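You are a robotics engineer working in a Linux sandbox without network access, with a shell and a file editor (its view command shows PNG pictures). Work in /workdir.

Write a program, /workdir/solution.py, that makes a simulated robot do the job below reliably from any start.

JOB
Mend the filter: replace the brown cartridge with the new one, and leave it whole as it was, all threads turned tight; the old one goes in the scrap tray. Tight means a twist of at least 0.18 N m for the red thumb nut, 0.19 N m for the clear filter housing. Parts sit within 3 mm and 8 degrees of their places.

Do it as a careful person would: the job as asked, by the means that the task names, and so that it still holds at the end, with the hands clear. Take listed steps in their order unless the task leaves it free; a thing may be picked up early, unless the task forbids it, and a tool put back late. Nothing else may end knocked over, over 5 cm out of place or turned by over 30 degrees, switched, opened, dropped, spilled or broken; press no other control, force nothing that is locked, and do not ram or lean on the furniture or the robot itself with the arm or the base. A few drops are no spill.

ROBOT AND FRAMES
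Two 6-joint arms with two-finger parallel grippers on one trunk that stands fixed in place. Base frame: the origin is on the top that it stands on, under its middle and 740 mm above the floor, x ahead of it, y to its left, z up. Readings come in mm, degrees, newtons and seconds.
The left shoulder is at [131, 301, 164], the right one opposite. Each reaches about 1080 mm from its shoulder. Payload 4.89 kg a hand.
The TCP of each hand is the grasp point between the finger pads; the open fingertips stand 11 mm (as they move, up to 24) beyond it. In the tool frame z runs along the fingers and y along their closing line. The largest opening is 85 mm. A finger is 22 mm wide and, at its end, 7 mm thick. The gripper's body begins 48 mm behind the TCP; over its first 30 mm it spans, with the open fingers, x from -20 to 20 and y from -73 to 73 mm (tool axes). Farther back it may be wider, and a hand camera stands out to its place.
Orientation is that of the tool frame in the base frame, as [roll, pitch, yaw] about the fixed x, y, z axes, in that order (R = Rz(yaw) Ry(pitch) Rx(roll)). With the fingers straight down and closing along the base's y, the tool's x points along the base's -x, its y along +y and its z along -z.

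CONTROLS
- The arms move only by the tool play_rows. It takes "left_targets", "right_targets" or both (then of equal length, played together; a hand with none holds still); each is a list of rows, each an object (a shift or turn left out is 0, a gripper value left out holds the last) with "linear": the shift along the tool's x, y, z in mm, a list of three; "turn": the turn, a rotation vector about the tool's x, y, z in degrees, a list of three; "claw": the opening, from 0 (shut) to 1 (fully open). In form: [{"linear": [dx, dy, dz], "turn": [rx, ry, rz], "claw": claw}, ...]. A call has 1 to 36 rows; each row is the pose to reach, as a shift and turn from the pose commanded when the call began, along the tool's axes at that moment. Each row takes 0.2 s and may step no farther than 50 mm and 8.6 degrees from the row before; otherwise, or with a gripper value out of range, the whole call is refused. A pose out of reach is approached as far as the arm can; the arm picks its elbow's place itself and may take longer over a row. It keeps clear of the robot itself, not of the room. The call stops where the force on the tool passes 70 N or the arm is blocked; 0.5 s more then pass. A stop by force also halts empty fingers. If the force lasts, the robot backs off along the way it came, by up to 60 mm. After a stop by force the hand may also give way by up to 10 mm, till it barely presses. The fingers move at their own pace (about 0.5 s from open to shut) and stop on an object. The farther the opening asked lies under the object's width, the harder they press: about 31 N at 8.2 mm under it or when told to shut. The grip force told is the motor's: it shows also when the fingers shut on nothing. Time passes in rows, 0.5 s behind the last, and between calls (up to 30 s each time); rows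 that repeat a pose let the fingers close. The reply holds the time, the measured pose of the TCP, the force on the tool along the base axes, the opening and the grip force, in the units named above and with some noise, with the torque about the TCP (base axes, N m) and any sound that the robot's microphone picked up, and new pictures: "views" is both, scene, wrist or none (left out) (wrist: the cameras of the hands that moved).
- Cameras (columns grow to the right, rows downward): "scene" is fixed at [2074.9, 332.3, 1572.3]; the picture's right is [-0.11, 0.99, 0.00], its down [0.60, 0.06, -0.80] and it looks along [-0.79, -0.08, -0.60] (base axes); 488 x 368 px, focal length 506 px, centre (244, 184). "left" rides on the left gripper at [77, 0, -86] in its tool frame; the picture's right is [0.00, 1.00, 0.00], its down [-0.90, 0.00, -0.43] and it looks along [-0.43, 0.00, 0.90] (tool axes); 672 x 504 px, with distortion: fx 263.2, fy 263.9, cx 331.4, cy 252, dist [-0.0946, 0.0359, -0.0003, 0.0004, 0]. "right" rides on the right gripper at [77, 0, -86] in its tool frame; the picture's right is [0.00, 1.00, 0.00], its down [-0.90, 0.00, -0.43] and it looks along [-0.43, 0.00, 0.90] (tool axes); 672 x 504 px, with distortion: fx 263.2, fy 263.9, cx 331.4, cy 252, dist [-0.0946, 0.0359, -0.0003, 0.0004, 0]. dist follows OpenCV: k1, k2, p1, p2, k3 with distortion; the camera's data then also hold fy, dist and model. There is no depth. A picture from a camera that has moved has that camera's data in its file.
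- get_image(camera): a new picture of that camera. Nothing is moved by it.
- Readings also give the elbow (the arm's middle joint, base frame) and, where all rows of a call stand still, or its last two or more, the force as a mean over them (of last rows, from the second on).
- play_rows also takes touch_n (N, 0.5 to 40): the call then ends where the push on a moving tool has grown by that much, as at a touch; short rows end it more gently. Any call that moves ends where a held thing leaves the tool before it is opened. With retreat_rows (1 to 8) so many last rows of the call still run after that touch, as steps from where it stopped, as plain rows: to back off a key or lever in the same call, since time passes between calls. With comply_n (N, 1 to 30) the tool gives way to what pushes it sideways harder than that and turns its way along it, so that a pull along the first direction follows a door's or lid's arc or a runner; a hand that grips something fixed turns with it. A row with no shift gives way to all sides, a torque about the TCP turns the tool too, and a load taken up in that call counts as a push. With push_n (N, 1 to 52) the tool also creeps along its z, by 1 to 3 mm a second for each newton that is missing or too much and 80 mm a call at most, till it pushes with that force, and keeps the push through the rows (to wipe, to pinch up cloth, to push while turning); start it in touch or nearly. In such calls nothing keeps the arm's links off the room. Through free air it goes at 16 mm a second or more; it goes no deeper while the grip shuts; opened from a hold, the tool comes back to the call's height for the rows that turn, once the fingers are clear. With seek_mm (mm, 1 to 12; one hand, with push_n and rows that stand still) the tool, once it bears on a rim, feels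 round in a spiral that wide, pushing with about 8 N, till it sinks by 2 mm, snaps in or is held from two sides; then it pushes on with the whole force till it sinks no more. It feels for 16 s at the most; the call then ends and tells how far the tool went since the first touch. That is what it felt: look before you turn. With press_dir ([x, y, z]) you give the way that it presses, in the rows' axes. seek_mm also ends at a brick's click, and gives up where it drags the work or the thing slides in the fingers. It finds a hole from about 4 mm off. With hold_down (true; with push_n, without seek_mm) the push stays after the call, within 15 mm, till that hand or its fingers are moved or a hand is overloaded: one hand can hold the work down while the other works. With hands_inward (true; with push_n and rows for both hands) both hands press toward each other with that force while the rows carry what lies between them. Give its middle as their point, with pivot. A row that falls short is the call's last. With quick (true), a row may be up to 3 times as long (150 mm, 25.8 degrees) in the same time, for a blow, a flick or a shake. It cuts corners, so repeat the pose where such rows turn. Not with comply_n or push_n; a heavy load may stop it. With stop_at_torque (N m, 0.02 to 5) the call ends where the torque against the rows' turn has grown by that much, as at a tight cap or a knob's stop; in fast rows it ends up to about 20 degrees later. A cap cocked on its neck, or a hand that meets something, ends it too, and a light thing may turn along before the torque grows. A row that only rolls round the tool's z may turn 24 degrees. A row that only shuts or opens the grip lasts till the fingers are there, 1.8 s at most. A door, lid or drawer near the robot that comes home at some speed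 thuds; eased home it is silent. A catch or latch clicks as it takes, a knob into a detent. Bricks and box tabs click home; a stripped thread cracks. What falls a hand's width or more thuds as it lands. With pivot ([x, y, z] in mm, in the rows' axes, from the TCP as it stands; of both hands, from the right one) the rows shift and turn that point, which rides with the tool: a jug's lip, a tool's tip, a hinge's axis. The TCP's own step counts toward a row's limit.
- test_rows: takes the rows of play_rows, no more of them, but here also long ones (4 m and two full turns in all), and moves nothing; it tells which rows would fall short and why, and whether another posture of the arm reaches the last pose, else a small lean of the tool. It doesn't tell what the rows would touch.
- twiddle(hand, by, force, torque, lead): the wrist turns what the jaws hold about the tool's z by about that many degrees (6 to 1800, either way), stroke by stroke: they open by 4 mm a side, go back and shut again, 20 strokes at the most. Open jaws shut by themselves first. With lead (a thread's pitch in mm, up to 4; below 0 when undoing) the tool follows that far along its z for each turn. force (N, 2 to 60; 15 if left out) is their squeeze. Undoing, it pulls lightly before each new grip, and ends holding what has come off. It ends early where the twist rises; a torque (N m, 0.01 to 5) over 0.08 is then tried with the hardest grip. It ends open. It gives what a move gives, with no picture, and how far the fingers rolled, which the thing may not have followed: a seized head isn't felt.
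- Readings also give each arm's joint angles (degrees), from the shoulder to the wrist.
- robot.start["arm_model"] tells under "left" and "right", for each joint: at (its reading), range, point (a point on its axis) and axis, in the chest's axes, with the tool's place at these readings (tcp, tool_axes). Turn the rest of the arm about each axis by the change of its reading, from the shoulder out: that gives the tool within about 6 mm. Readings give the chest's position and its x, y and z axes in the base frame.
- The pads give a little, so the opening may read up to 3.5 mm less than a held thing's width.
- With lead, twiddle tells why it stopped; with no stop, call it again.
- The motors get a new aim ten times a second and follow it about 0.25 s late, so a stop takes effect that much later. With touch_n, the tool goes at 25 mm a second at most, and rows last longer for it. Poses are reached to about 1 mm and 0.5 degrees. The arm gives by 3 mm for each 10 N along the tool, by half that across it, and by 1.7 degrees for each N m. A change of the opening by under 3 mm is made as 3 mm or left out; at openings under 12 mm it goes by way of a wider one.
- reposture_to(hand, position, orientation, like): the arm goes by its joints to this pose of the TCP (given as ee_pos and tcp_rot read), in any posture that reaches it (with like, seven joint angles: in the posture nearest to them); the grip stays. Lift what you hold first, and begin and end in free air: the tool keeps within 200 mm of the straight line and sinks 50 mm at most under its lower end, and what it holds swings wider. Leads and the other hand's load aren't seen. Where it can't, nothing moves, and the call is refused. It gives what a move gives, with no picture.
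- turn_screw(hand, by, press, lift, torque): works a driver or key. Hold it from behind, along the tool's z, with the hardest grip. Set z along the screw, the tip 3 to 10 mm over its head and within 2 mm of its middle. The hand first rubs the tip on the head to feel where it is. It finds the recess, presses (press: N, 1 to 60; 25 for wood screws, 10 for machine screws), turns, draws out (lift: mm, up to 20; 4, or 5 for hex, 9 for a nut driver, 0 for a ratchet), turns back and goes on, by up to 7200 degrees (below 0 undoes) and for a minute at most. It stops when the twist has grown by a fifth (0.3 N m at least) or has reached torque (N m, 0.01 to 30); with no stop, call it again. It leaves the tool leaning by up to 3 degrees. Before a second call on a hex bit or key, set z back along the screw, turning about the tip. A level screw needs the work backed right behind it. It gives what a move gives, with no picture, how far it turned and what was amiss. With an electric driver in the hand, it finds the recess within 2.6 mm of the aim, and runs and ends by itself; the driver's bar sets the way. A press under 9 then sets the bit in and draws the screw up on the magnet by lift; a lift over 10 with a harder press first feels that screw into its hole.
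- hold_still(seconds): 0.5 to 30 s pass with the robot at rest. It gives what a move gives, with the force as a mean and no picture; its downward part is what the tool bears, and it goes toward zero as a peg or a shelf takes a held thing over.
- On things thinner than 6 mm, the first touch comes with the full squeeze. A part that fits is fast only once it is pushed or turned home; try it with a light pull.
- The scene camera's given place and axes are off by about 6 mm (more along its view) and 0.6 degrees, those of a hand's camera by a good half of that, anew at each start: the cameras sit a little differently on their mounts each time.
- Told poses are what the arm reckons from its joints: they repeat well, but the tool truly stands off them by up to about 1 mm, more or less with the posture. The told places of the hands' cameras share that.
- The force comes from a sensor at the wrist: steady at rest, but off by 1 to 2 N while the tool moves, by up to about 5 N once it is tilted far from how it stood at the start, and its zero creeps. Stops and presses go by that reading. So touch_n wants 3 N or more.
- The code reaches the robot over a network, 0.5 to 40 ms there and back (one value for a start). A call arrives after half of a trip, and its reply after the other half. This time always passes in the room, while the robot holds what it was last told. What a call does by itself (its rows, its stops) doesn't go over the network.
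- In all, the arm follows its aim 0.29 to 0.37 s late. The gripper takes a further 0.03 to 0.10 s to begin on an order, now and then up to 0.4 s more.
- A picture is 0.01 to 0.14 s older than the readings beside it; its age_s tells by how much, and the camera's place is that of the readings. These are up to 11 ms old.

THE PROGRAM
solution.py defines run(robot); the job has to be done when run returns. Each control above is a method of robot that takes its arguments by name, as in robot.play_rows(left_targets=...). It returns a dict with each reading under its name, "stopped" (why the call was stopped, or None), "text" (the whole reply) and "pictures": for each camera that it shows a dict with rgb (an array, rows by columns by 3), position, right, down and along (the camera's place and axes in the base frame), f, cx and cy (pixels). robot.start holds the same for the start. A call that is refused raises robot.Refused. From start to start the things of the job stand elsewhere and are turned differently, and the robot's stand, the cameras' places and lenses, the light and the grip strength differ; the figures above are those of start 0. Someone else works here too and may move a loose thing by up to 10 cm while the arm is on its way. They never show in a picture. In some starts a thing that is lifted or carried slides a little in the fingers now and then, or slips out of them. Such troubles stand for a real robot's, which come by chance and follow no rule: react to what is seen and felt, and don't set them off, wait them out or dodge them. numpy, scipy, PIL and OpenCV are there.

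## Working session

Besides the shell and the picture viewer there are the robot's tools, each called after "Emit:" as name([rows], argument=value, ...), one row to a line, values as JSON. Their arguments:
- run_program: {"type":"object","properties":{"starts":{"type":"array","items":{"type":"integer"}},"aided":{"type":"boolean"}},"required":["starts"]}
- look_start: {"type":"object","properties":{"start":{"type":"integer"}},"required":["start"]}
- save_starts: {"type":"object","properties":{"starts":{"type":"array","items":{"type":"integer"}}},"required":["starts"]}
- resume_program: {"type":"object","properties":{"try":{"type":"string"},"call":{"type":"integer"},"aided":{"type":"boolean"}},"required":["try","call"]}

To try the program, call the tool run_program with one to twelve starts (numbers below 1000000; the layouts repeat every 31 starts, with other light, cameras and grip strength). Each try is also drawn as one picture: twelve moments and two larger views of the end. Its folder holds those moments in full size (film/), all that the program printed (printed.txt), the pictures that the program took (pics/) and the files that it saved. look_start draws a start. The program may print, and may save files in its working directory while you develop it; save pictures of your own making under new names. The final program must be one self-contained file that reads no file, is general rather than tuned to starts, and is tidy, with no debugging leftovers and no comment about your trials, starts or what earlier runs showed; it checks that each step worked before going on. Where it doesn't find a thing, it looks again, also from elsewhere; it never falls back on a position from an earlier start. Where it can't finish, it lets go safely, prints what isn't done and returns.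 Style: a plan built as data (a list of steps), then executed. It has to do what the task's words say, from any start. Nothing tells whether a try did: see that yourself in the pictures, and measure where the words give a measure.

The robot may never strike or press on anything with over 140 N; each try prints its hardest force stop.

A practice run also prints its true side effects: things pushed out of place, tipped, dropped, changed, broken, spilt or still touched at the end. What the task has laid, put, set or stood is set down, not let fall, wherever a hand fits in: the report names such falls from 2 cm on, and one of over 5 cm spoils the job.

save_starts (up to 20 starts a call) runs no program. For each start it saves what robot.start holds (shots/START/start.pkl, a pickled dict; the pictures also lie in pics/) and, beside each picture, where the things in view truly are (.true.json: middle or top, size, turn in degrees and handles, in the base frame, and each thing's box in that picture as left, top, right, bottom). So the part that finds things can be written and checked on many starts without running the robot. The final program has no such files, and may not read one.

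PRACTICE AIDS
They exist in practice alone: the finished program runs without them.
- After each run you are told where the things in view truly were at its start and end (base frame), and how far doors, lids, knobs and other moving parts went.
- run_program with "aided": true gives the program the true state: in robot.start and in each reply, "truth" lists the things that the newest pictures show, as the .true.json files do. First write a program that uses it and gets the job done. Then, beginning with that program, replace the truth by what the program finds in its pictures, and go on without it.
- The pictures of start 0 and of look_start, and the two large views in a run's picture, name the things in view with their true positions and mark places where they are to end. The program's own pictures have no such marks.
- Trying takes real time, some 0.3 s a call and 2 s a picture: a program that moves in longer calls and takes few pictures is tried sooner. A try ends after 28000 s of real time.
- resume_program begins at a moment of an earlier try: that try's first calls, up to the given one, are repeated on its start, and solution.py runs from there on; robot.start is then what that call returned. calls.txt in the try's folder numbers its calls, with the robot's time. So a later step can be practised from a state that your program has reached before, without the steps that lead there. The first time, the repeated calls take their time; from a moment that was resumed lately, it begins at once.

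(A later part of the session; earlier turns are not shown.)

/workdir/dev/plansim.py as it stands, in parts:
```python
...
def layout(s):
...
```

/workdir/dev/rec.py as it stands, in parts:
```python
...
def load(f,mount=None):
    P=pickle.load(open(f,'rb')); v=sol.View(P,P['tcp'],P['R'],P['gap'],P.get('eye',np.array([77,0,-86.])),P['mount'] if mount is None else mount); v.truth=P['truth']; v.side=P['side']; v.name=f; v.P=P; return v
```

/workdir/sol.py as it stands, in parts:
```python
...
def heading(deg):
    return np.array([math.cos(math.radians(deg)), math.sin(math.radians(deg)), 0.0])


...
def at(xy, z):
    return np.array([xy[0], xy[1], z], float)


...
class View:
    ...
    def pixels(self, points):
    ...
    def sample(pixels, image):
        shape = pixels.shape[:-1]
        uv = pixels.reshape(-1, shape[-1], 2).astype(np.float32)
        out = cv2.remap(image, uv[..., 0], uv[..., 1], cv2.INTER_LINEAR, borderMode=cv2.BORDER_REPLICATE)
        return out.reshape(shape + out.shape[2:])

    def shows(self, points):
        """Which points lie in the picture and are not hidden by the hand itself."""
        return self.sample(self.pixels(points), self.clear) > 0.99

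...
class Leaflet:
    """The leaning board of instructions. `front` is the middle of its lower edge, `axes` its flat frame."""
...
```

```bash
cd /workdir && cat dev/mock.py dev/rec.py dev/stub.py dev/plansim.py dev/sum.py dev/vw.py dev/ov.py dev/build.py
```

```text
"""dev: a crude offline robot (kinematics, threads, ray-cast pictures) to catch logic errors. usage: mock.py layout [event ...]
events: move:NAME:dx,dy (when hand first comes near), drop:NAME:n:mode (on n-th carry; mode up/lie/flip), quiet"""
import sys,os; sys.path[:0]=['/workdir','/workdir/dev']
import numpy as np, cv2, math, time, sol
from sol import *
from plansim import layout
COL={'blue':(40,80,190),'red':(190,35,35),'teal':(30,150,140),'black':(45,45,48),'brown':(130,85,45),'white':(225,225,220)}
PARTS=(HOUSING,NUT,DISC,CARBON,SPACER,OLD,NEW)
class Refused(Exception): pass
class Mock:
    Refused=Refused
    def __init__(s,n,events=()):
        s.start,s.S=layout(n); s.start['stopped']=None; s.t=0; s.ev=[e.split(':') for e in events]; s.carries={}
        s.p={a:np.array(s.start[a+'_ee_pos'],float) for a in('left','right')}; s.m={a:v.copy() for a,v in s.p.items()}
        s.R={a:Rotation.from_euler('xyz',s.start[a+'_tcp_rot'],degrees=True).as_matrix() for a in s.p}; s.gap={a:85. for a in s.p}
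        s.L={a:Linkage(s.start,a) for a in s.p}; s.foot=dict(s.S.place); s.up={p:UP.copy() for p in PARTS}; s.rise={HOUSING:-.2,NUT:-.1}; s.held=None; s.tz=0; s.worst=(99,)
        P=s.start['pictures']['left']; s.cam={k:P[k] for k in('f','fy','cx','cy','dist')}; s.A=s.R['left'].T@np.stack([P[k] for k in('right','down','along')],1)
        u,v=np.meshgrid(np.arange(672.),np.arange(504.)); K=np.array([[P['f'],0,P['cx']],[0,P['fy'],P['cy']],[0,0,1]])
        f=cv2.undistortPointsIter(np.stack([u,v],-1).reshape(-1,1,2),K,P['dist'],None,None,(1,20,0)).reshape(-1,2); s.rays=np.c_[f,np.ones(len(f))].astype(np.float32)
        s.tex=np.random.default_rng(0).integers(60,240,(64,64)); s.npic=0
    def name(s,n): return globals()[n]
    def pose5(s,a):
        R=s.R[a]; return np.r_[s.m[a],math.degrees(math.atan2(R[0,1],-R[1,1])),math.degrees(math.atan2(R[2,0],-R[2,2]))]
    def reply(s,stopped=None):
        r={'stopped':stopped,'t':s.t,'text':''}
        for a in s.p: r.update({a+'_ee_pos':s.m[a].copy(),a+'_tcp_rot':Rotation.from_matrix(s.R[a]).as_euler('xyz',degrees=True),a+'_wrist_force':(s.m[a]-s.p[a])*3.3,a+'_ft_torque':[0,0,s.tz],a+'_finger_gap':s.gap[a],a+'_grasp_force':25*bool(s.held)})
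        return r
    def hold_still(s,seconds): s.t+=seconds; return s.reply()
    def floor(s,part):
        f=s.foot[part]+s.up[part]*part.height/2
        if apart(f,s.S.axis)<3 and s.up[part][2]>.99:
            return part.seat+part.thread if part.thread else max([38]+[s.foot[q][2]+q.height for q in PARTS if q is not part and not q.thread and apart(s.foot[q],s.S.axis)<3])
        if apart(f,s.S.axis)<30: return 150
        return 4 if block(s.S.tray[0],flat_axes(s.S.tray[1]),TRAY)(at(f,0))<0 else 0
    def low(s,part):
        u=s.up[part]; return min(s.foot[part][2],s.foot[part][2]+u[2]*part.height)-part.radius*math.hypot(u[0],u[1])
    def claw(s,a,want):
        if s.held and want>s.gap[a]:
            part=s.held[0]; s.held=None; s.tz=0
            if part not in s.rise:
                fall=s.low(part)-s.floor(part)
                if fall>3: print('MOCK fall',part.name,fall)
                s.foot[part]=s.foot[part]-fall*UP
                if abs(s.up[part][2])>.9: s.up[part]=UP*np.sign(s.up[part][2]); s.foot[part][2]=s.floor(part)+(part.height if s.up[part][2]<0 else 0)
                if apart(s.foot[part],s.S.axis)<3:
                    s.foot[part][:2]=s.S.axis[:2]
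                    if part.thread: s.rise[part]=part.thread
        if s.held: return
        if want<s.gap[a]:
            hits=[]
            for part in PARTS:
                h=np.linspace(0,part.height,30); q=(s.foot[part]+h[:,None]*s.up[part]-s.m[a])@s.R[a]
                ok=(abs(q[:,0])<11)&(abs(q[:,1])<12)&(q[:,2]<fingertip(part.width)-1)&(q[:,2]>-16)
                if ok.any() and (part is HOUSING or HOUSING not in s.rise or apart(s.foot[part],s.S.axis)>3): hits.append((part.width if part is not HOUSING or h[ok].min()>141 else 63,part,q[ok][0,1]))
            if hits and max(hits,key=lambda h:h[0])[0]>want:
                want,part,y=max(hits,key=lambda h:h[0])
                if apart(s.foot[part],s.S.axis)>3: s.foot[part]=s.foot[part]+-y*s.R[a][:,1]
                s.held=[part,(s.foot[part]-s.m[a])@s.R[a],s.up[part]@s.R[a],0]; s.carries[part]=s.carries.get(part,0)+1
        s.gap[a]=want
    def play_rows(s,left_targets=None,right_targets=None,touch_n=None,stop_at_torque=None,**o):
        a='left' if left_targets else 'right'; rows=left_targets or right_targets; p0,R0=s.p[a].copy(),s.R[a].copy(); s.t+=.5; tz0=s.tz; f0=s.m[a][2]-s.p[a][2]
        if len(rows)>36: raise Refused('rows')
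        last=(np.zeros(3),Rotation.identity())
        for r in rows:
            l,T=np.array(r['linear']),Rotation.from_rotvec(r['turn'],degrees=True); d=(last[1].inv()*T).as_rotvec(degrees=True)
            if np.linalg.norm(l-last[0])>50 or np.linalg.norm(d)>(24 if np.linalg.norm(d[:2])<.5 else 8.6): raise Refused('step %s %s'%(l-last[0],d))
            last=l,T
        for r in rows:
            s.t+=.2; old=s.pose5(a); keep=s.p[a],s.R[a],s.m[a]
            s.p[a]=p0+R0@r['linear']; s.m[a]=s.p[a].copy(); s.R[a]=R0@Rotation.from_rotvec(r['turn'],degrees=True).as_matrix(); now=s.pose5(a)
            if not s.L[a].solve(now[None])[0][0]: print('MOCK out of reach',now)
            if 'claw' in r: s.m[a]=keep[2]; s.claw(a,r['claw']*85); s.m[a]=s.p[a].copy()
            if s.held:
                part,off,up,_=s.held
                if part in s.rise:
                    s.rise[part]=max(s.rise[part]+wrap(now[3]-old[3])*part.pitch/360,-part.pitch/8); s.tz=max(0,-s.rise[part]*360/part.pitch*(.035 if part is HOUSING else .01))*(now[3]<=old[3])
                    if s.rise[part]>part.thread: del s.rise[part]
                    else: s.m[a][2]=part.seat+max(s.rise[part],0)-(s.R[a]@off)[2]
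                s.foot[part],s.up[part]=s.m[a]+s.R[a]@off,s.R[a]@up
                if part not in s.rise:
                    sink=max(0,s.floor(part)-s.low(part)); s.m[a][2]+=sink; s.foot[part][2]+=sink; s.held[3]+=np.linalg.norm(now[:3]-old[:3])
                    for e in s.ev:
                        if e[0]=='drop' and s.name(e[1]) is part and s.held[3]>float(e[2]) and apart(s.foot[part],s.S.axis)>float(e[4] if len(e)>4 else 110):
                            s.ev.remove(e); s.held=None; s.gap[a]=0; s.foot[part]=at(s.foot[part]+[15,-20,0],{'up':0,'lie':part.radius,'flip':part.height}[e[3]]); s.up[part]={'up':UP,'lie':heading(20),'flip':-UP}[e[3]]
                            print('MOCK drop',part.name,s.foot[part]); return s.reply('stopped: the held thing left the tool')
            for e in s.ev:
                if e[0]=='move' and apart(s.foot[s.name(e[1])],s.m[a])<60 and s.m[a][2]<250 and not s.held and apart(s.foot[s.name(e[1])],s.S.axis)>30:
                    s.ev.remove(e); s.foot[s.name(e[1])]=s.foot[s.name(e[1])]+np.r_[eval(e[2]),0]; print('MOCK move',e,s.foot[s.name(e[1])])
            so=TRUNK+s.S.leaflet.solids()+[bar(s.foot[q]+s.up[q]*min(q.radius,q.height/2),s.foot[q]+s.up[q]*max(q.height-q.radius,q.height/2+.1),min(q.radius,q.height/2)) for q in PARTS if not(s.held and s.held[0] is q) and apart(s.foot[q],s.m[a])>45]
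            b='left' if a=='right' else 'right'; room=s.L[a].room(now[None],so+s.L[b].solids(s.pose5(b)),hand_balls(s.gap[a]))[0]; s.worst=min(s.worst,(round(room,1),round(s.t),tuple(now.round())))
            if touch_n and abs(s.m[a][2]-s.p[a][2]-f0)*3.3>touch_n: s.p[a]=s.m[a].copy(); return s.reply('stopped: touch')
            if stop_at_torque and s.tz-tz0>stop_at_torque: s.p[a]=s.m[a].copy(); return s.reply('stopped: torque')
        return s.reply()
    def get_image(s,camera):
        R=s.R[camera]; o=s.m[camera]+R@[77,0,-86]; A=R@s.A; d=s.rays@(A.T).astype(np.float32); T=np.full(len(d),1e5,np.float32); C=np.tile(np.float32([135,135,138]),(len(d),1))
        def paint(t,ok,c,idx):
            ok=ok&(t>1)&(t<T[idx]); T[idx[ok]]=t[ok]; C[idx[ok]]=c if np.ndim(c)==1 else c[ok]
        def near(c,r):
            v=c-o; L=np.linalg.norm(v); return np.flatnonzero(d@v>np.linalg.norm(d,axis=1)*math.sqrt(max(L*L-r*r,0))*(L>r)-1e9*(L<=r))
        def cyl(f,u,r,z0,z1,c,bore=0):
            idx=near(f+u*(z0+z1)/2,math.hypot(r,(z1-z0)/2)+1); D=d[idx]; e=o-f; ez,dz=e@u,D@u; ep,dp=e-ez*u,D-dz[:,None]*u; c=np.float32(c)
            aa,b=(dp*dp).sum(1)+1e-12,dp@ep; disc=b*b-aa*(ep@ep-r*r); t=(-b-np.sqrt(np.maximum(disc,0)))/aa; z=ez+t*dz; paint(t,(disc>0)&(z>z0)&(z<z1),c*.7,idx)
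            for zz in(z0,z1):
                t=(zz-ez)/np.where(abs(dz)<1e-6,1e-6,dz); q=np.linalg.norm(ep+t[:,None]*dp,axis=1); paint(t,q<r,np.where((q<bore)[:,None],c*.3,c),idx)
        def box(m,Ax,h,c,tex=False):
            idx=near(m,np.linalg.norm(h)+1); e,D=(o-m)@Ax,d[idx]@Ax; D=np.where(abs(D)<1e-6,1e-6,D); t1,t2=(-np.array(h)-e)/D,(np.array(h)-e)/D; lo=np.minimum(t1,t2); t=lo.max(1)
            c=np.float32(c)*np.float32([.75,.65,1])[lo.argmax(1)][:,None]
            if tex: q=((e+t[:,None]*D)[:,:2]//11).astype(int)%64; c=c*s.tex[q[:,0],q[:,1]][:,None]/255
            paint(t,t<np.maximum(t1,t2).min(1),c,idx)
        S=s.S; Ax=flat_axes(S.turn); box(S.axis+13*UP,Ax,[77,53,13],(200,200,200)); box(S.axis+Ax@[-49,66,12],Ax,[11,13,11],COL['blue']); cyl(S.axis,UP,22,26,38,(190,190,190)); cyl(S.axis,UP,5,0,149.4,(160,160,160))
        box(np.array([-10,0,98.]),np.eye(3),[92,27,15],(30,30,60)); L=S.leaflet; box(L.front+L.slope[:,1]*L.length/2,L.slope,[210,L.length/2,1],(255,255,250),True)
        m,B=S.tray[0],flat_axes(S.tray[1]); box(m+2*UP,B,[75,60,2],(150,30,30))
        for k in(-1,1): box(m+k*73*B[:,0]+17*UP,B,[2,60,18],(150,30,30)); box(m+k*58*B[:,1]+17*UP,B,[75,2,18],(150,30,30))
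        for p in PARTS:
            f,u,c=s.foot[p],s.up[p],COL[p.colour]
            if p is HOUSING: cyl(f,u,31.7,137,141,c); cyl(f,u,19.8,141,161,np.multiply(c,1.25)); cyl(f,u,30,0,137,(170,175,180))
            else: cyl(f,u,p.radius,0,p.height,c,p.bore)
        g=s.gap[camera]
        for k in(-1,1): box(s.m[camera]+R@[0,k*(g/2+4),fingertip(g)-40],R,[11,4,40],(60,60,60))
        img=cv2.GaussianBlur(C.reshape(504,672,3),(0,0),.7)+np.random.normal(0,1,(504,672,1)); s.npic+=1
        truth=[dict(name=rec.NAMES[p.name],centre=(s.foot[p]+s.up[p]*p.height/2).round().tolist(),tilt=round(math.degrees(math.acos(np.clip(s.up[p][2],-1,1)))),yaw=0) for p in PARTS]
        return {'pictures':{camera:dict(s.cam,rgb=img.clip(0,255).astype(np.uint8),position=o,right=A[:,0],down=A[:,1],along=A[:,2])},'truth':truth}
import rec
if __name__=='__main__':
    os.makedirs('/tmp/mock',exist_ok=True); M=Mock(int(sys.argv[1]),[e for e in sys.argv[2:] if ':' in e]); os.chdir('/tmp/mock'); t0=time.time()
    if 'quiet' not in sys.argv: rec.install(rows='rows' in sys.argv)
    sol.run(M); print('END',sys.argv[1:],'t %.0f pics %d cpu %.0f'%(M.t,M.npic,time.time()-t0),'least room',[np.array(x).tolist() for x in M.worst],'rise',[round(float(v),2) for v in M.rise.values()],[(M.foot[p]-M.S.axis).round().astype(int).tolist() for p in PARTS])
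"""dev: record every picture with tool pose and truth; trace the job's calls"""
import pickle, sol, numpy as np, functools, time
N=[0]; TAG=['']; JOB=[None]; TRUE={}; HANDLED=set()
np.set_printoptions(precision=1,suppress=True,linewidth=200)
NAMES={'clear housing':'clear filter housing','red thumb nut':'red thumb nut','teal disc':'teal pressure disc','carbon block':'black carbon block','blue spacer':'blue spacer ring','brown cartridge':'brown cartridge','new cartridge':'new cartridge'}
def short(x):
    if isinstance(x,sol.Part): return x.name.split()[-1] if 'cartr' not in x.name else x.name.split()[0]
    if isinstance(x,np.ndarray): return str(x) if x.size<8 else 'arr'
    if isinstance(x,(float,np.floating)): return '%.2f'%x
    if isinstance(x,(list,tuple)): return '('+','.join(short(y) for y in x[:4])+')'
    if isinstance(x,sol.View): return 'v%d'%x.n
    if callable(x): return getattr(x,'__name__','f')
    if isinstance(x,(sol.Job,sol.Arm,sol.Scene,sol.Linkage,sol.Leaflet)): return ''
    return str(x)
def true(part):
    t=TRUE.get(NAMES[part.name]); 
    return t and (t['centre'],t['tilt'],t['yaw'])
def install(rows=True):
    def look(self):
        rep=self.robot.get_image(camera=self.side); P=rep['pictures'][self.side]
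        N[0]+=1; J=JOB[0]
        pickle.dump(dict(P,tcp=self.tcp,R=self.axes,gap=self.gap,side=self.side,mount=self.mount,eye=self.eye,told=self.told,truth=rep.get('truth'),load=J and J.load and J.load.name,held=J and J.held),open('v%03d%s.pkl'%(N[0],TAG[0]),'wb'))
        v=sol.View(P,self.tcp,self.axes,self.gap,self.eye,self.mount); v.n=N[0]; v.truth=rep.get('truth')
        for t in v.truth or []:
            o=TRUE.get(t['name']); key='centre' if 'centre' in t else 'top'
            if o and key in o and key in t and t['name'] not in HANDLED and np.linalg.norm(np.subtract(o[key],t[key]))>8: print('      moved',t['name'],o[key],'->',t[key],'tilt',t.get('tilt'),'v%d'%N[0])
            TRUE[t['name']]=t; HANDLED.discard(t['name']) if not (J and J.load and NAMES[J.load.name]==t['name']) else 0
        return v
    sol.Arm.look=look
    read=sol.Arm.read
    def rd(self,rep):
        read(self,rep); self.t=rep.get('t'); self.sq=rep[self.side+'_grasp_force']
        i=rep['text'].lower().find('sound') if rep.get('text') else -1
        if i>=0 or 'heard' in (rep.get('text') or ''): print('      SOUND',self.t,rep['text'][max(i-20,0):i+120].replace('\n',' '))
    sol.Arm.read=rd
    play=sol.Arm.play
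    def pl(self,poses,gap=None,**o):
        if JOB[0] and JOB[0].load: HANDLED.add(NAMES[JOB[0].load.name])
        try: r=play(self,poses,gap,**o)
        except sol.Lost:
            print('        . t%.0f'%self.t,poses[-1],'at',self.tcp,'gap %.1f'%self.gap,'SLIP',self.stopped); raise
        if rows: print('        . t%.0f'%self.t,poses[-1],'at',self.tcp,'f',self.force,'tz %.2f gap %.1f sq %.0f'%(self.twist,self.gap,self.sq),*[f'{k[:5]}={v}' for k,v in o.items()],'' if r else 'STOP '+str(self.stopped)[:70])
        return r
    sol.Arm.play=pl
    init=sol.Job.__init__
    def ini(self,robot): init(self,robot); JOB[0]=self
    sol.Job.__init__=ini
    def wrap(owner,name,ind='  '):
        f=getattr(owner,name)
        @functools.wraps(f)
        def g(*a,**k):
            t0=time.process_time()
            try: r=f(*a,**k)
            except sol.Trouble as e: print(ind+name,'!!',e); raise
            P=[x for x in a if isinstance(x,sol.Part)]
            print(ind+name,*[short(x) for x in a if short(x)],'->',short(r),'[%.0fs]'%(time.process_time()-t0) if time.process_time()-t0>3 else '',*(['TRUE',true(P[0])] if P and TRUE and owner is sol else []))
            return r
        setattr(owner,name,g)
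    raw={n:getattr(sol,n) for n in ('candidates','measure')}
    for n in ('candidates','measure','calibrate','find_tray','find_turn','arrange'): wrap(sol,n,'    ')
    cal=sol.calibrate
    def quiet(*a):
        now={n:getattr(sol,n) for n in raw}; vars(sol).update(raw)
        try: return cal(*a)
        finally: vars(sol).update(now)
    sol.calibrate=quiet
    wrap(sol.Scene,'spot','    ')
    see=sol.Job.see_load
    def sl(self,*a,**k):
        r=see(self,*a,**k); t=true(self.load); p=self.load
        print('  held',short(p),self.held-p.held,'foot',r.tcp+r.tool@self.held,'TRUE',t and (np.subtract(t[0],[0,0,p.height/2]),t[1])); return r
    sol.Job.see_load=sl
def load(f,mount=None):
    P=pickle.load(open(f,'rb')); v=sol.View(P,P['tcp'],P['R'],P['gap'],P.get('eye',np.array([77,0,-86.])),P['mount'] if mount is None else mount); v.truth=P['truth']; v.side=P['side']; v.name=f; v.P=P; return v
import sys; sys.path[:0]=['/workdir','/workdir/dev']
import sol, rec; rec.install()
import numpy as np
def recover(self,part):
    if self.load:
        a=self.arm; self.load=None
        a.fingers(85); a.look(); a.rest(); a.rest(); a.line(sol.raised(a.told,max(330-a.told[2],40))); a.look(); print('AFTER SLIP',rec.TRUE.get(rec.NAMES[part.name]))
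        raise sol.Trouble('slip')
sol.Job.recover=recover
def run(robot): sol.run(robot)
"""offline test of the planner on the true layouts"""
import sys; sys.path[:0]=['/workdir','/workdir/dev']
import pickle, glob, json, numpy as np, time, types
from sol import *
if __name__=="__main__": np.set_printoptions(precision=0,suppress=True,linewidth=200)
LEAF={0:(-208,59,39),1:(-312,-62,44),5:(-290,-150,64),18:(-187,-184,95),26:(-204,106,38)}
def layout(s):
    st=pickle.load(open(f'shots/{s}/start.pkl','rb')); T={}
    for c in ('scene','left','right'):
        for th in json.load(open(f'shots/{s}/pics/000_{c}.true.json'))['things']: T[th['name']]=th
    S=Scene(); h=T['clear filter housing']; S.axis=at(h['centre'],0); S.turn=h['yaw']; A=flat_axes(S.turn)
    for p in (HOUSING,NUT,DISC,CARBON,SPACER,OLD): S.place[p]=at(S.axis,p.seat)
    S.place[NEW]=at(T['new cartridge']['centre'],0)
    t=T.get('filter scrap'); S.tray=(at(t['top'],0),t['yaw']) if t else (S.axis+A@[280,-80,0],S.turn)
    if 'leaflet' in T: L=(*T['leaflet']['centre'][:2],T['leaflet']['yaw'])
    elif s in LEAF: L=LEAF[s]
    else: L=(*(S.axis+A@[-290,300,0])[:2],S.turn)
    S.leaflet=Leaflet(at(L,0)-96.5*heading(L[2]+90),L[2],225)
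    return st,S
def arms(st):
    R=types.SimpleNamespace(start=dict(st,stopped=None)); A=[Arm(R,s) for s in ('left','right')]
    for a in A:
        W=a.linkage.wrist_at(a.linkage.swing(a.told),480,700); a.told=pose(W,180+math.degrees(math.atan2(W[1],W[0]+400)),50,(0,0,-242))
    return A
if __name__=='__main__':
  for s in map(int,sys.argv[1:]):
    t0=time.time(); st,S=layout(s); A=arms(st)
    opts=[(arrange(S,w,i),w,i) for w,i in (A,A[::-1])]
    (sc,way),w,i=max(opts,key=lambda o:o[0][0]); sw=i.linkage.swing(i.told); i.told=way[-1]; others=i.linkage.solids(i.told)
    print(s,w.side,np.array([o[0][0] for o in opts]),'idle swing %.0f->%.0f'%(sw,i.linkage.swing(i.told)),'stroke',np.array(S.stroke(w.linkage,others)),end=' ')
    del S.place[HOUSING]
    for p in (HOUSING,NUT,DISC,CARBON,SPACER):
        S.place.pop(p,None)
        try: S.place[p]=S.spot(w.linkage,others,p); print((S.place[p]-S.axis)[:2],end='')
        except Trouble as e: print('NOSPOT',end='')
    print(' rooms',np.array([S.rooms(w.linkage,S.solids(f)+others,p,f).max() for p,f in S.duties()]),'%.0fs'%(time.time()-t0))
import pickle, json, numpy as np, cv2
for s in range(31):
    d=pickle.load(open(f'shots/{s}/start.pkl','rb'))
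    T={}
    for c in ('scene','left','right'):
        for th in json.load(open(f'shots/{s}/pics/000_{c}.true.json'))['things']: T[th['name']]=th
    def g(n):
        if n not in T: return None
        t=T[n]; p=t.get('centre',t.get('top'))
        return (int(p[0]),int(p[1]),int(t['yaw']))
    oth=[n for n in T if n not in ('new cartridge','black carbon block','teal pressure disc','clear filter housing','brown cartridge','filter scrap','scrap tray','leaflet','blue spacer ring','red thumb nut')]
    print(s,'F',g('clear filter housing'),'N',g('new cartridge'),'T',g('filter scrap'),'Lf',g('leaflet'),'z',[int(T[n]['centre'][2]) if n in T else None for n in ('brown cartridge','blue spacer ring','black carbon block','teal pressure disc','red thumb nut')],oth,[int(x) for x in d['left_ee_pos']],[int(x) for x in d['right_ee_pos']])
import sys, pickle, cv2, numpy as np
# usage: vw.py out cols scale [x0,y0,x1,y1] files...
out,cols,sc=sys.argv[1],int(sys.argv[2]),float(sys.argv[3]); fs=sys.argv[4:]; crop=None
if ',' in fs[0]: crop=[int(x) for x in fs[0].split(',')]; fs=fs[1:]
ims=[]
for f in fs:
    im=cv2.cvtColor(pickle.load(open(f,'rb'))['rgb'],cv2.COLOR_RGB2BGR) if f.endswith('pkl') else cv2.imread(f)
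    if crop: im=im[crop[1]:crop[3],crop[0]:crop[2]]
    im=cv2.resize(im,None,fx=sc,fy=sc,interpolation=cv2.INTER_CUBIC if sc>1 else cv2.INTER_AREA)
    if ims and im.shape!=ims[0].shape: im=cv2.resize(im,ims[0].shape[1::-1])
    cv2.putText(im,f.split('/')[-1][:-4],(3,14),0,0.5,(0,255,255),1)
    ims.append(im)
while len(ims)%cols: ims.append(np.zeros_like(ims[0]))
cv2.imwrite(out,np.vstack([np.hstack(ims[i:i+cols]) for i in range(0,len(ims),cols)]))
import sys; sys.path[:0]=['/workdir','/workdir/dev']
from plansim import *; import rec
def boxedges(m,A,h):
    C=np.array(list(itertools.product(*[(-1,1)]*3))); return [(m+A@(a*h),m+A@(b*h)) for a in C for b in C if (a!=b).sum()==1 and tuple(a)<tuple(b)]
def draw(v,S,centre,half=80,size=420,model=True):
    c=v.pixels(centre).round().astype(int); k=size/(2*half); M=np.array([[k,0,size/2-k*c[0]],[0,k,size/2-k*c[1]]]); im=cv2.warpAffine(cv2.cvtColor(v.rgb,cv2.COLOR_RGB2BGR),M,(size,size),flags=cv2.INTER_CUBIC)
    A=flat_axes(S.turn); E=boxedges(np.array([-10.,0,98]),np.eye(3),np.array([93,30,15]))+boxedges(S.axis+13*UP,A,np.array([77,53,13]))+[(S.axis+A@at(TAP[0],0),S.axis+A@at(TAP[0],120)),(S.axis+A@at(TAP[0],120),S.axis+A@at(TAP[1],120))]
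    for a,b in E*model: cv2.polylines(im,[((v.pixels(np.linspace(a,b,8))@M[:,:2].T+M[:,2])*4).astype(np.int32)],False,(0,255,0),1,cv2.LINE_AA,2)
    return im
def startview(st,side):
    a=Arm(types.SimpleNamespace(start=dict(st,stopped=None)),side); return View(st['pictures'][side],a.tcp,a.axes,a.gap,a.eye,a.mount)
if __name__=='__main__':
    ims=[]; st,S=layout(10)
    ims+=[draw(startview(st,s),S,S.place[NEW],60) for s in ('left','right')]
    st,S=layout(8)
    for f in ('v014c','v017c'):
        P=pickle.load(open(f'runs/015_start70/{f}.pkl','rb')); P.setdefault('mount',np.zeros(6)); pickle.dump(P,open('/tmp/p.pkl','wb')); ims.append(draw(rec.load('/tmp/p.pkl'),S,S.place[NEW],90))
    cv2.imwrite('dev/z.png',np.hstack(ims))
import glob
src='\n'.join(open(f).read().rstrip('\n')+'\n\n' for f in sorted(glob.glob('/workdir/src/*.py'))).rstrip('\n')+'\n'
open('/workdir/sol.py','w').write(src)
```

```bash
cd /workdir && ls runs | tail -40 && ls runs/018_start0 | head -80 && python3 dev/sum.py | cut -c1-140
```

```text
014_start55
014_start57
014_start59
015_start62
015_start63
015_start66
015_start67
015_start70
015_start73
015_start77
015_start80
015_start81
015_start86
015_start88
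015_start90
016_start3
017_start0
017_start1
017_start11
017_start13
017_start19
017_start2
017_start24
017_start3
017_start4
017_start6
017_start7
017_start9
018_start0
018_start1
018_start11
018_start13
018_start19
018_start2
018_start24
018_start3
018_start4
018_start7
019_start13
019_start3
calls.txt
film
film.png
pics
printed.txt
solution.py
v001.pkl
v002.pkl
v003.pkl
v004.pkl
v005.pkl
v006.pkl
v007.pkl
v008.pkl
v009.pkl
v010.pkl
v011.pkl
v012.pkl
v013.pkl
v014.pkl
v015.pkl
v016.pkl
v017.pkl
v018.pkl
v019.pkl
v020.pkl
v021.pkl
v022.pkl
v023.pkl
v024.pkl
v025.pkl
v026.pkl
v027.pkl
v028.pkl
v029.pkl
v030.pkl
v031.pkl
v032.pkl
v033.pkl
v034.pkl
v035.pkl
v036.pkl
v037.pkl
v038.pkl
v039.pkl
v040.pkl
v041.pkl
v042.pkl
v043.pkl
v044.pkl
v045.pkl
0 F (191, 92, 45) N (192, -47, 134) T (338, 280, 9) Lf None z [58, None, 108, 132, None] [] [478, 513, 377] [474, -20, 390]
1 F (85, -85, 45) N (29, -255, -132) T (344, 70, 81) Lf None z [58, 83, 108, 132, 145] [] [474, -26, 424] [391, -521, 369]
2 F (156, -14, 45) N (20, -170, -133) T (322, 137, 57) Lf None z [58, 83, 108, 132, None] [] [518, 214, 405] [439, -179, 423]
3 F (226, -14, 45) N (323, -72, 74) T (490, 179, 68) Lf None z [58, None, 108, 132, None] [] [501, 252, 398] [514, -282, 398]
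4 F (230, 0, -90) N (176, 291, 60) T None Lf (478, 237, -85) z [58, 83, 108, 132, 145] [] [487, 277, 340] [443, -171, 432]
5 F (50, -120, 45) N (92, -209, 22) T (235, 127, 70) Lf None z [58, None, 108, 132, None] [] [560, -24, 334] [390, -401, 433]
6 F (180, 50, -90) N (260, 219, -27) T (178, -180, -122) Lf (487, 346, -77) z [58, 83, 108, 132, None] [] [460, 319, 434] [454, -134, 437]
7 F (120, -120, 45) N (193, -243, 78) T (385, 103, 80) Lf None z [58, 83, 108, 132, None] [] [381, -75, 430] [401, -525, 398]
8 F (230, 100, -90) N (315, 107, -12) T None Lf (523, 174, -111) z [58, 83, 108, 132, None] [] [607, 440, 354] [452, -143, 433]
9 F (226, 57, 45) N (212, -94, -22) T (409, 239, 22) Lf None z [58, 83, 108, 132, None] [] [448, 337, 433] [653, -282, 271]
10 F (120, -120, 45) N (96, -32, 111) T (255, 63, 70) Lf None z [58, 83, 108, 132, None] [] [468, -74, 435] [439, -436, 429]
11 F (130, 100, -90) N (0, 187, 136) T (30, -229, -60) Lf (468, 235, -97) z [58, 83, 108, 132, None] [] [370, 476, 422] [653, -281, 272]
12 F (50, -120, 45) N (53, -286, -124) T (166, 89, 34) Lf None z [58, 83, 108, 132, None] [] [473, -35, 402] [392, -478, 413]
13 F (191, 21, 45) N (322, -12, 29) T (398, 210, 65) Lf None z [58, 83, 108, 132, 145] [] [472, 302, 412] [455, -133, 419]
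14 F (191, 21, 45) N (214, 158, 81) T (381, 220, 76) Lf None z [58, 83, 108, 132, None] [] [527, 422, 364] [513, -282, 364]
15 F (130, 100, -90) N (110, 271, 10) T (163, -107, -62) Lf (353, 319, -70) z [None, None, 108, None, None] [] [528, 578, 335] [513, -281, 3
16 F (85, -85, 45) N (164, -149, 84) T (270, 196, 30) Lf None z [58, 83, 108, 132, None] [] [560, 23, 367] [546, -497, 402]
17 F (230, 100, -90) N (112, 218, 130) T None Lf (447, 390, -97) z [58, 83, 108, 132, 145] [] [456, 459, 421] [472, -44, 408]
18 F (120, 0, 90) N (295, -192, -100) T (183, 258, 89) Lf None z [58, 83, 108, 132, 145] [] [512, 230, 427] [653, -282, 272]
19 F (420, 50, 90) N (628, -15, -81) T (449, 281, 110) Lf (201, -102, 80) z [58, 83, 108, 132, 145] [] [473, 369, 413] [470, -60, 435]
20 F (50, -120, 45) N (19, -266, 160) T (125, 147, 66) Lf None z [58, 83, 108, 132, None] [] [470, -68, 394] [504, -587, 368]
21 F (191, 92, 45) N (194, -121, -112) T (479, 288, 9) Lf None z [58, 83, 108, 132, None] [] [516, 454, 409] [474, -21, 396]
22 F (230, 100, -90) N (191, 275, -173) T None Lf (514, 436, -74) z [58, 83, 108, 132, None] [] [507, 431, 422] [472, -52, 392]
23 F (120, -120, 45) N (-2, -222, -58) T (307, 195, 20) Lf None z [58, 83, 108, 132, None] [] [472, -42, 427] [393, -507, 352]
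24 F (262, -21, 135) N (337, -162, 104) T (12, 206, 112) Lf (171, -245, 134) z [58, 83, 108, 132, 145] [] [518, 213, 384] [424, -213, 385]
25 F (130, 100, -90) N (243, 42, -49) T (179, -115, -98) Lf (390, 349, -85) z [58, 83, 108, 132, None] [] [533, 417, 386] [473, -40, 430]
26 F (191, 92, 45) N (300, -77, -74) T (310, 352, 67) Lf None z [58, 83, 108, 132, None] [] [432, 570, 422] [653, -281, 271]
27 F (230, 0, -90) N (117, 177, -103) T None Lf (474, 315, -102) z [58, 83, 108, 132, 145] [] [511, 231, 340] [501, -251, 338]
28 F (262, -21, 135) N (397, -49, -25) T (171, 217, 123) Lf (276, -372, 127) z [58, 83, 108, 132, None] [] [579, 219, 366] [530, -183, 379]
29 F (230, 0, -90) N (87, 173, -140) T (138, -197, -88) Lf (463, 327, -82) z [None, None, None, None, None] [] [537, 158, 380] [529, -304, 3
30 F (230, 100, -90) N (227, 291, -70) T (116, -161, -80) Lf (509, 270, -103) z [58, 83, 108, 132, None] [] [432, 358, 433] [474, 13, 420]
```

View /workdir/start0/pics/000_scene.png

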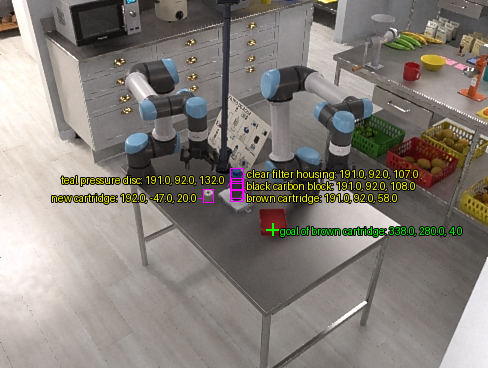

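```bash
cd /workdir && cat > /tmp/leaf.py <<'E'
import sys; sys.path[:0]=['/workdir','/workdir/dev']
import rec, sol, glob, numpy as np, cv2, json
from plansim import layout
best=[]
for d in glob.glob('runs/018_start*'):
    s=int(d.split('start')[1]); st,S=layout(s); L=S.leaflet
    for f in sorted(glob.glob(d+'/v*.pkl')):
        v=rec.load(f); t=[x for x in v.truth if x['name']=='leaflet']
        if not t: continue
        t=t[0]; L=sol.Leaflet(sol.at(t['centre'],0)-96.5*sol.heading(t['yaw']+90),t['yaw'],225)
        a,b=np.meshgrid(np.linspace(-215,215,860),np.linspace(L.length+5,-5,610))
        P=L.front+a[...,None]*L.slope[:,0]+b[...,None]*L.slope[:,1]
        sh=v.shows(P[::10,::10]).mean(); px=v.pixels(P[[0,0,-1,-1],[0,-1,-1,0]]); area=cv2.contourArea(px.astype(np.float32))
        if sh>.75: best.append((area*sh,f,v.sample(v.pixels(P),v.rgb)))
best.sort(key=lambda b:-b[0]); print([(int(b[0]),b[1]) for b in best[:4]])
cv2.imwrite('dev/z.png',cv2.cvtColor(np.hstack([b[2] for b in best[:2]]),cv2.COLOR_RGB2BGR))
E
python3 /tmp/leaf.py; grep -n -i "leaflet" runs/00*/printed.txt | head -5; ls runs | head -30 | tr '\n' ' '
```

```text
[(74981, 'runs/018_start19/v007.pkl'), (56152, 'runs/018_start19/v008.pkl'), (33595, 'runs/018_start19/v009.pkl'), (33489, 'runs/018_start4/v002.pkl')]
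002_start1 004_start3 005_start3 006_start3 007_start3 008_start3 009_start3 010_start3 011_start3 012_start3 013_start3 014_start31 014_start35 014_start43 014_start55 014_start57 014_start59 015_start62 015_start63 015_start66 015_start67 015_start70 015_start73 015_start77 015_start80 015_start81 015_start86 015_start88 015_start90 016_start3 
```

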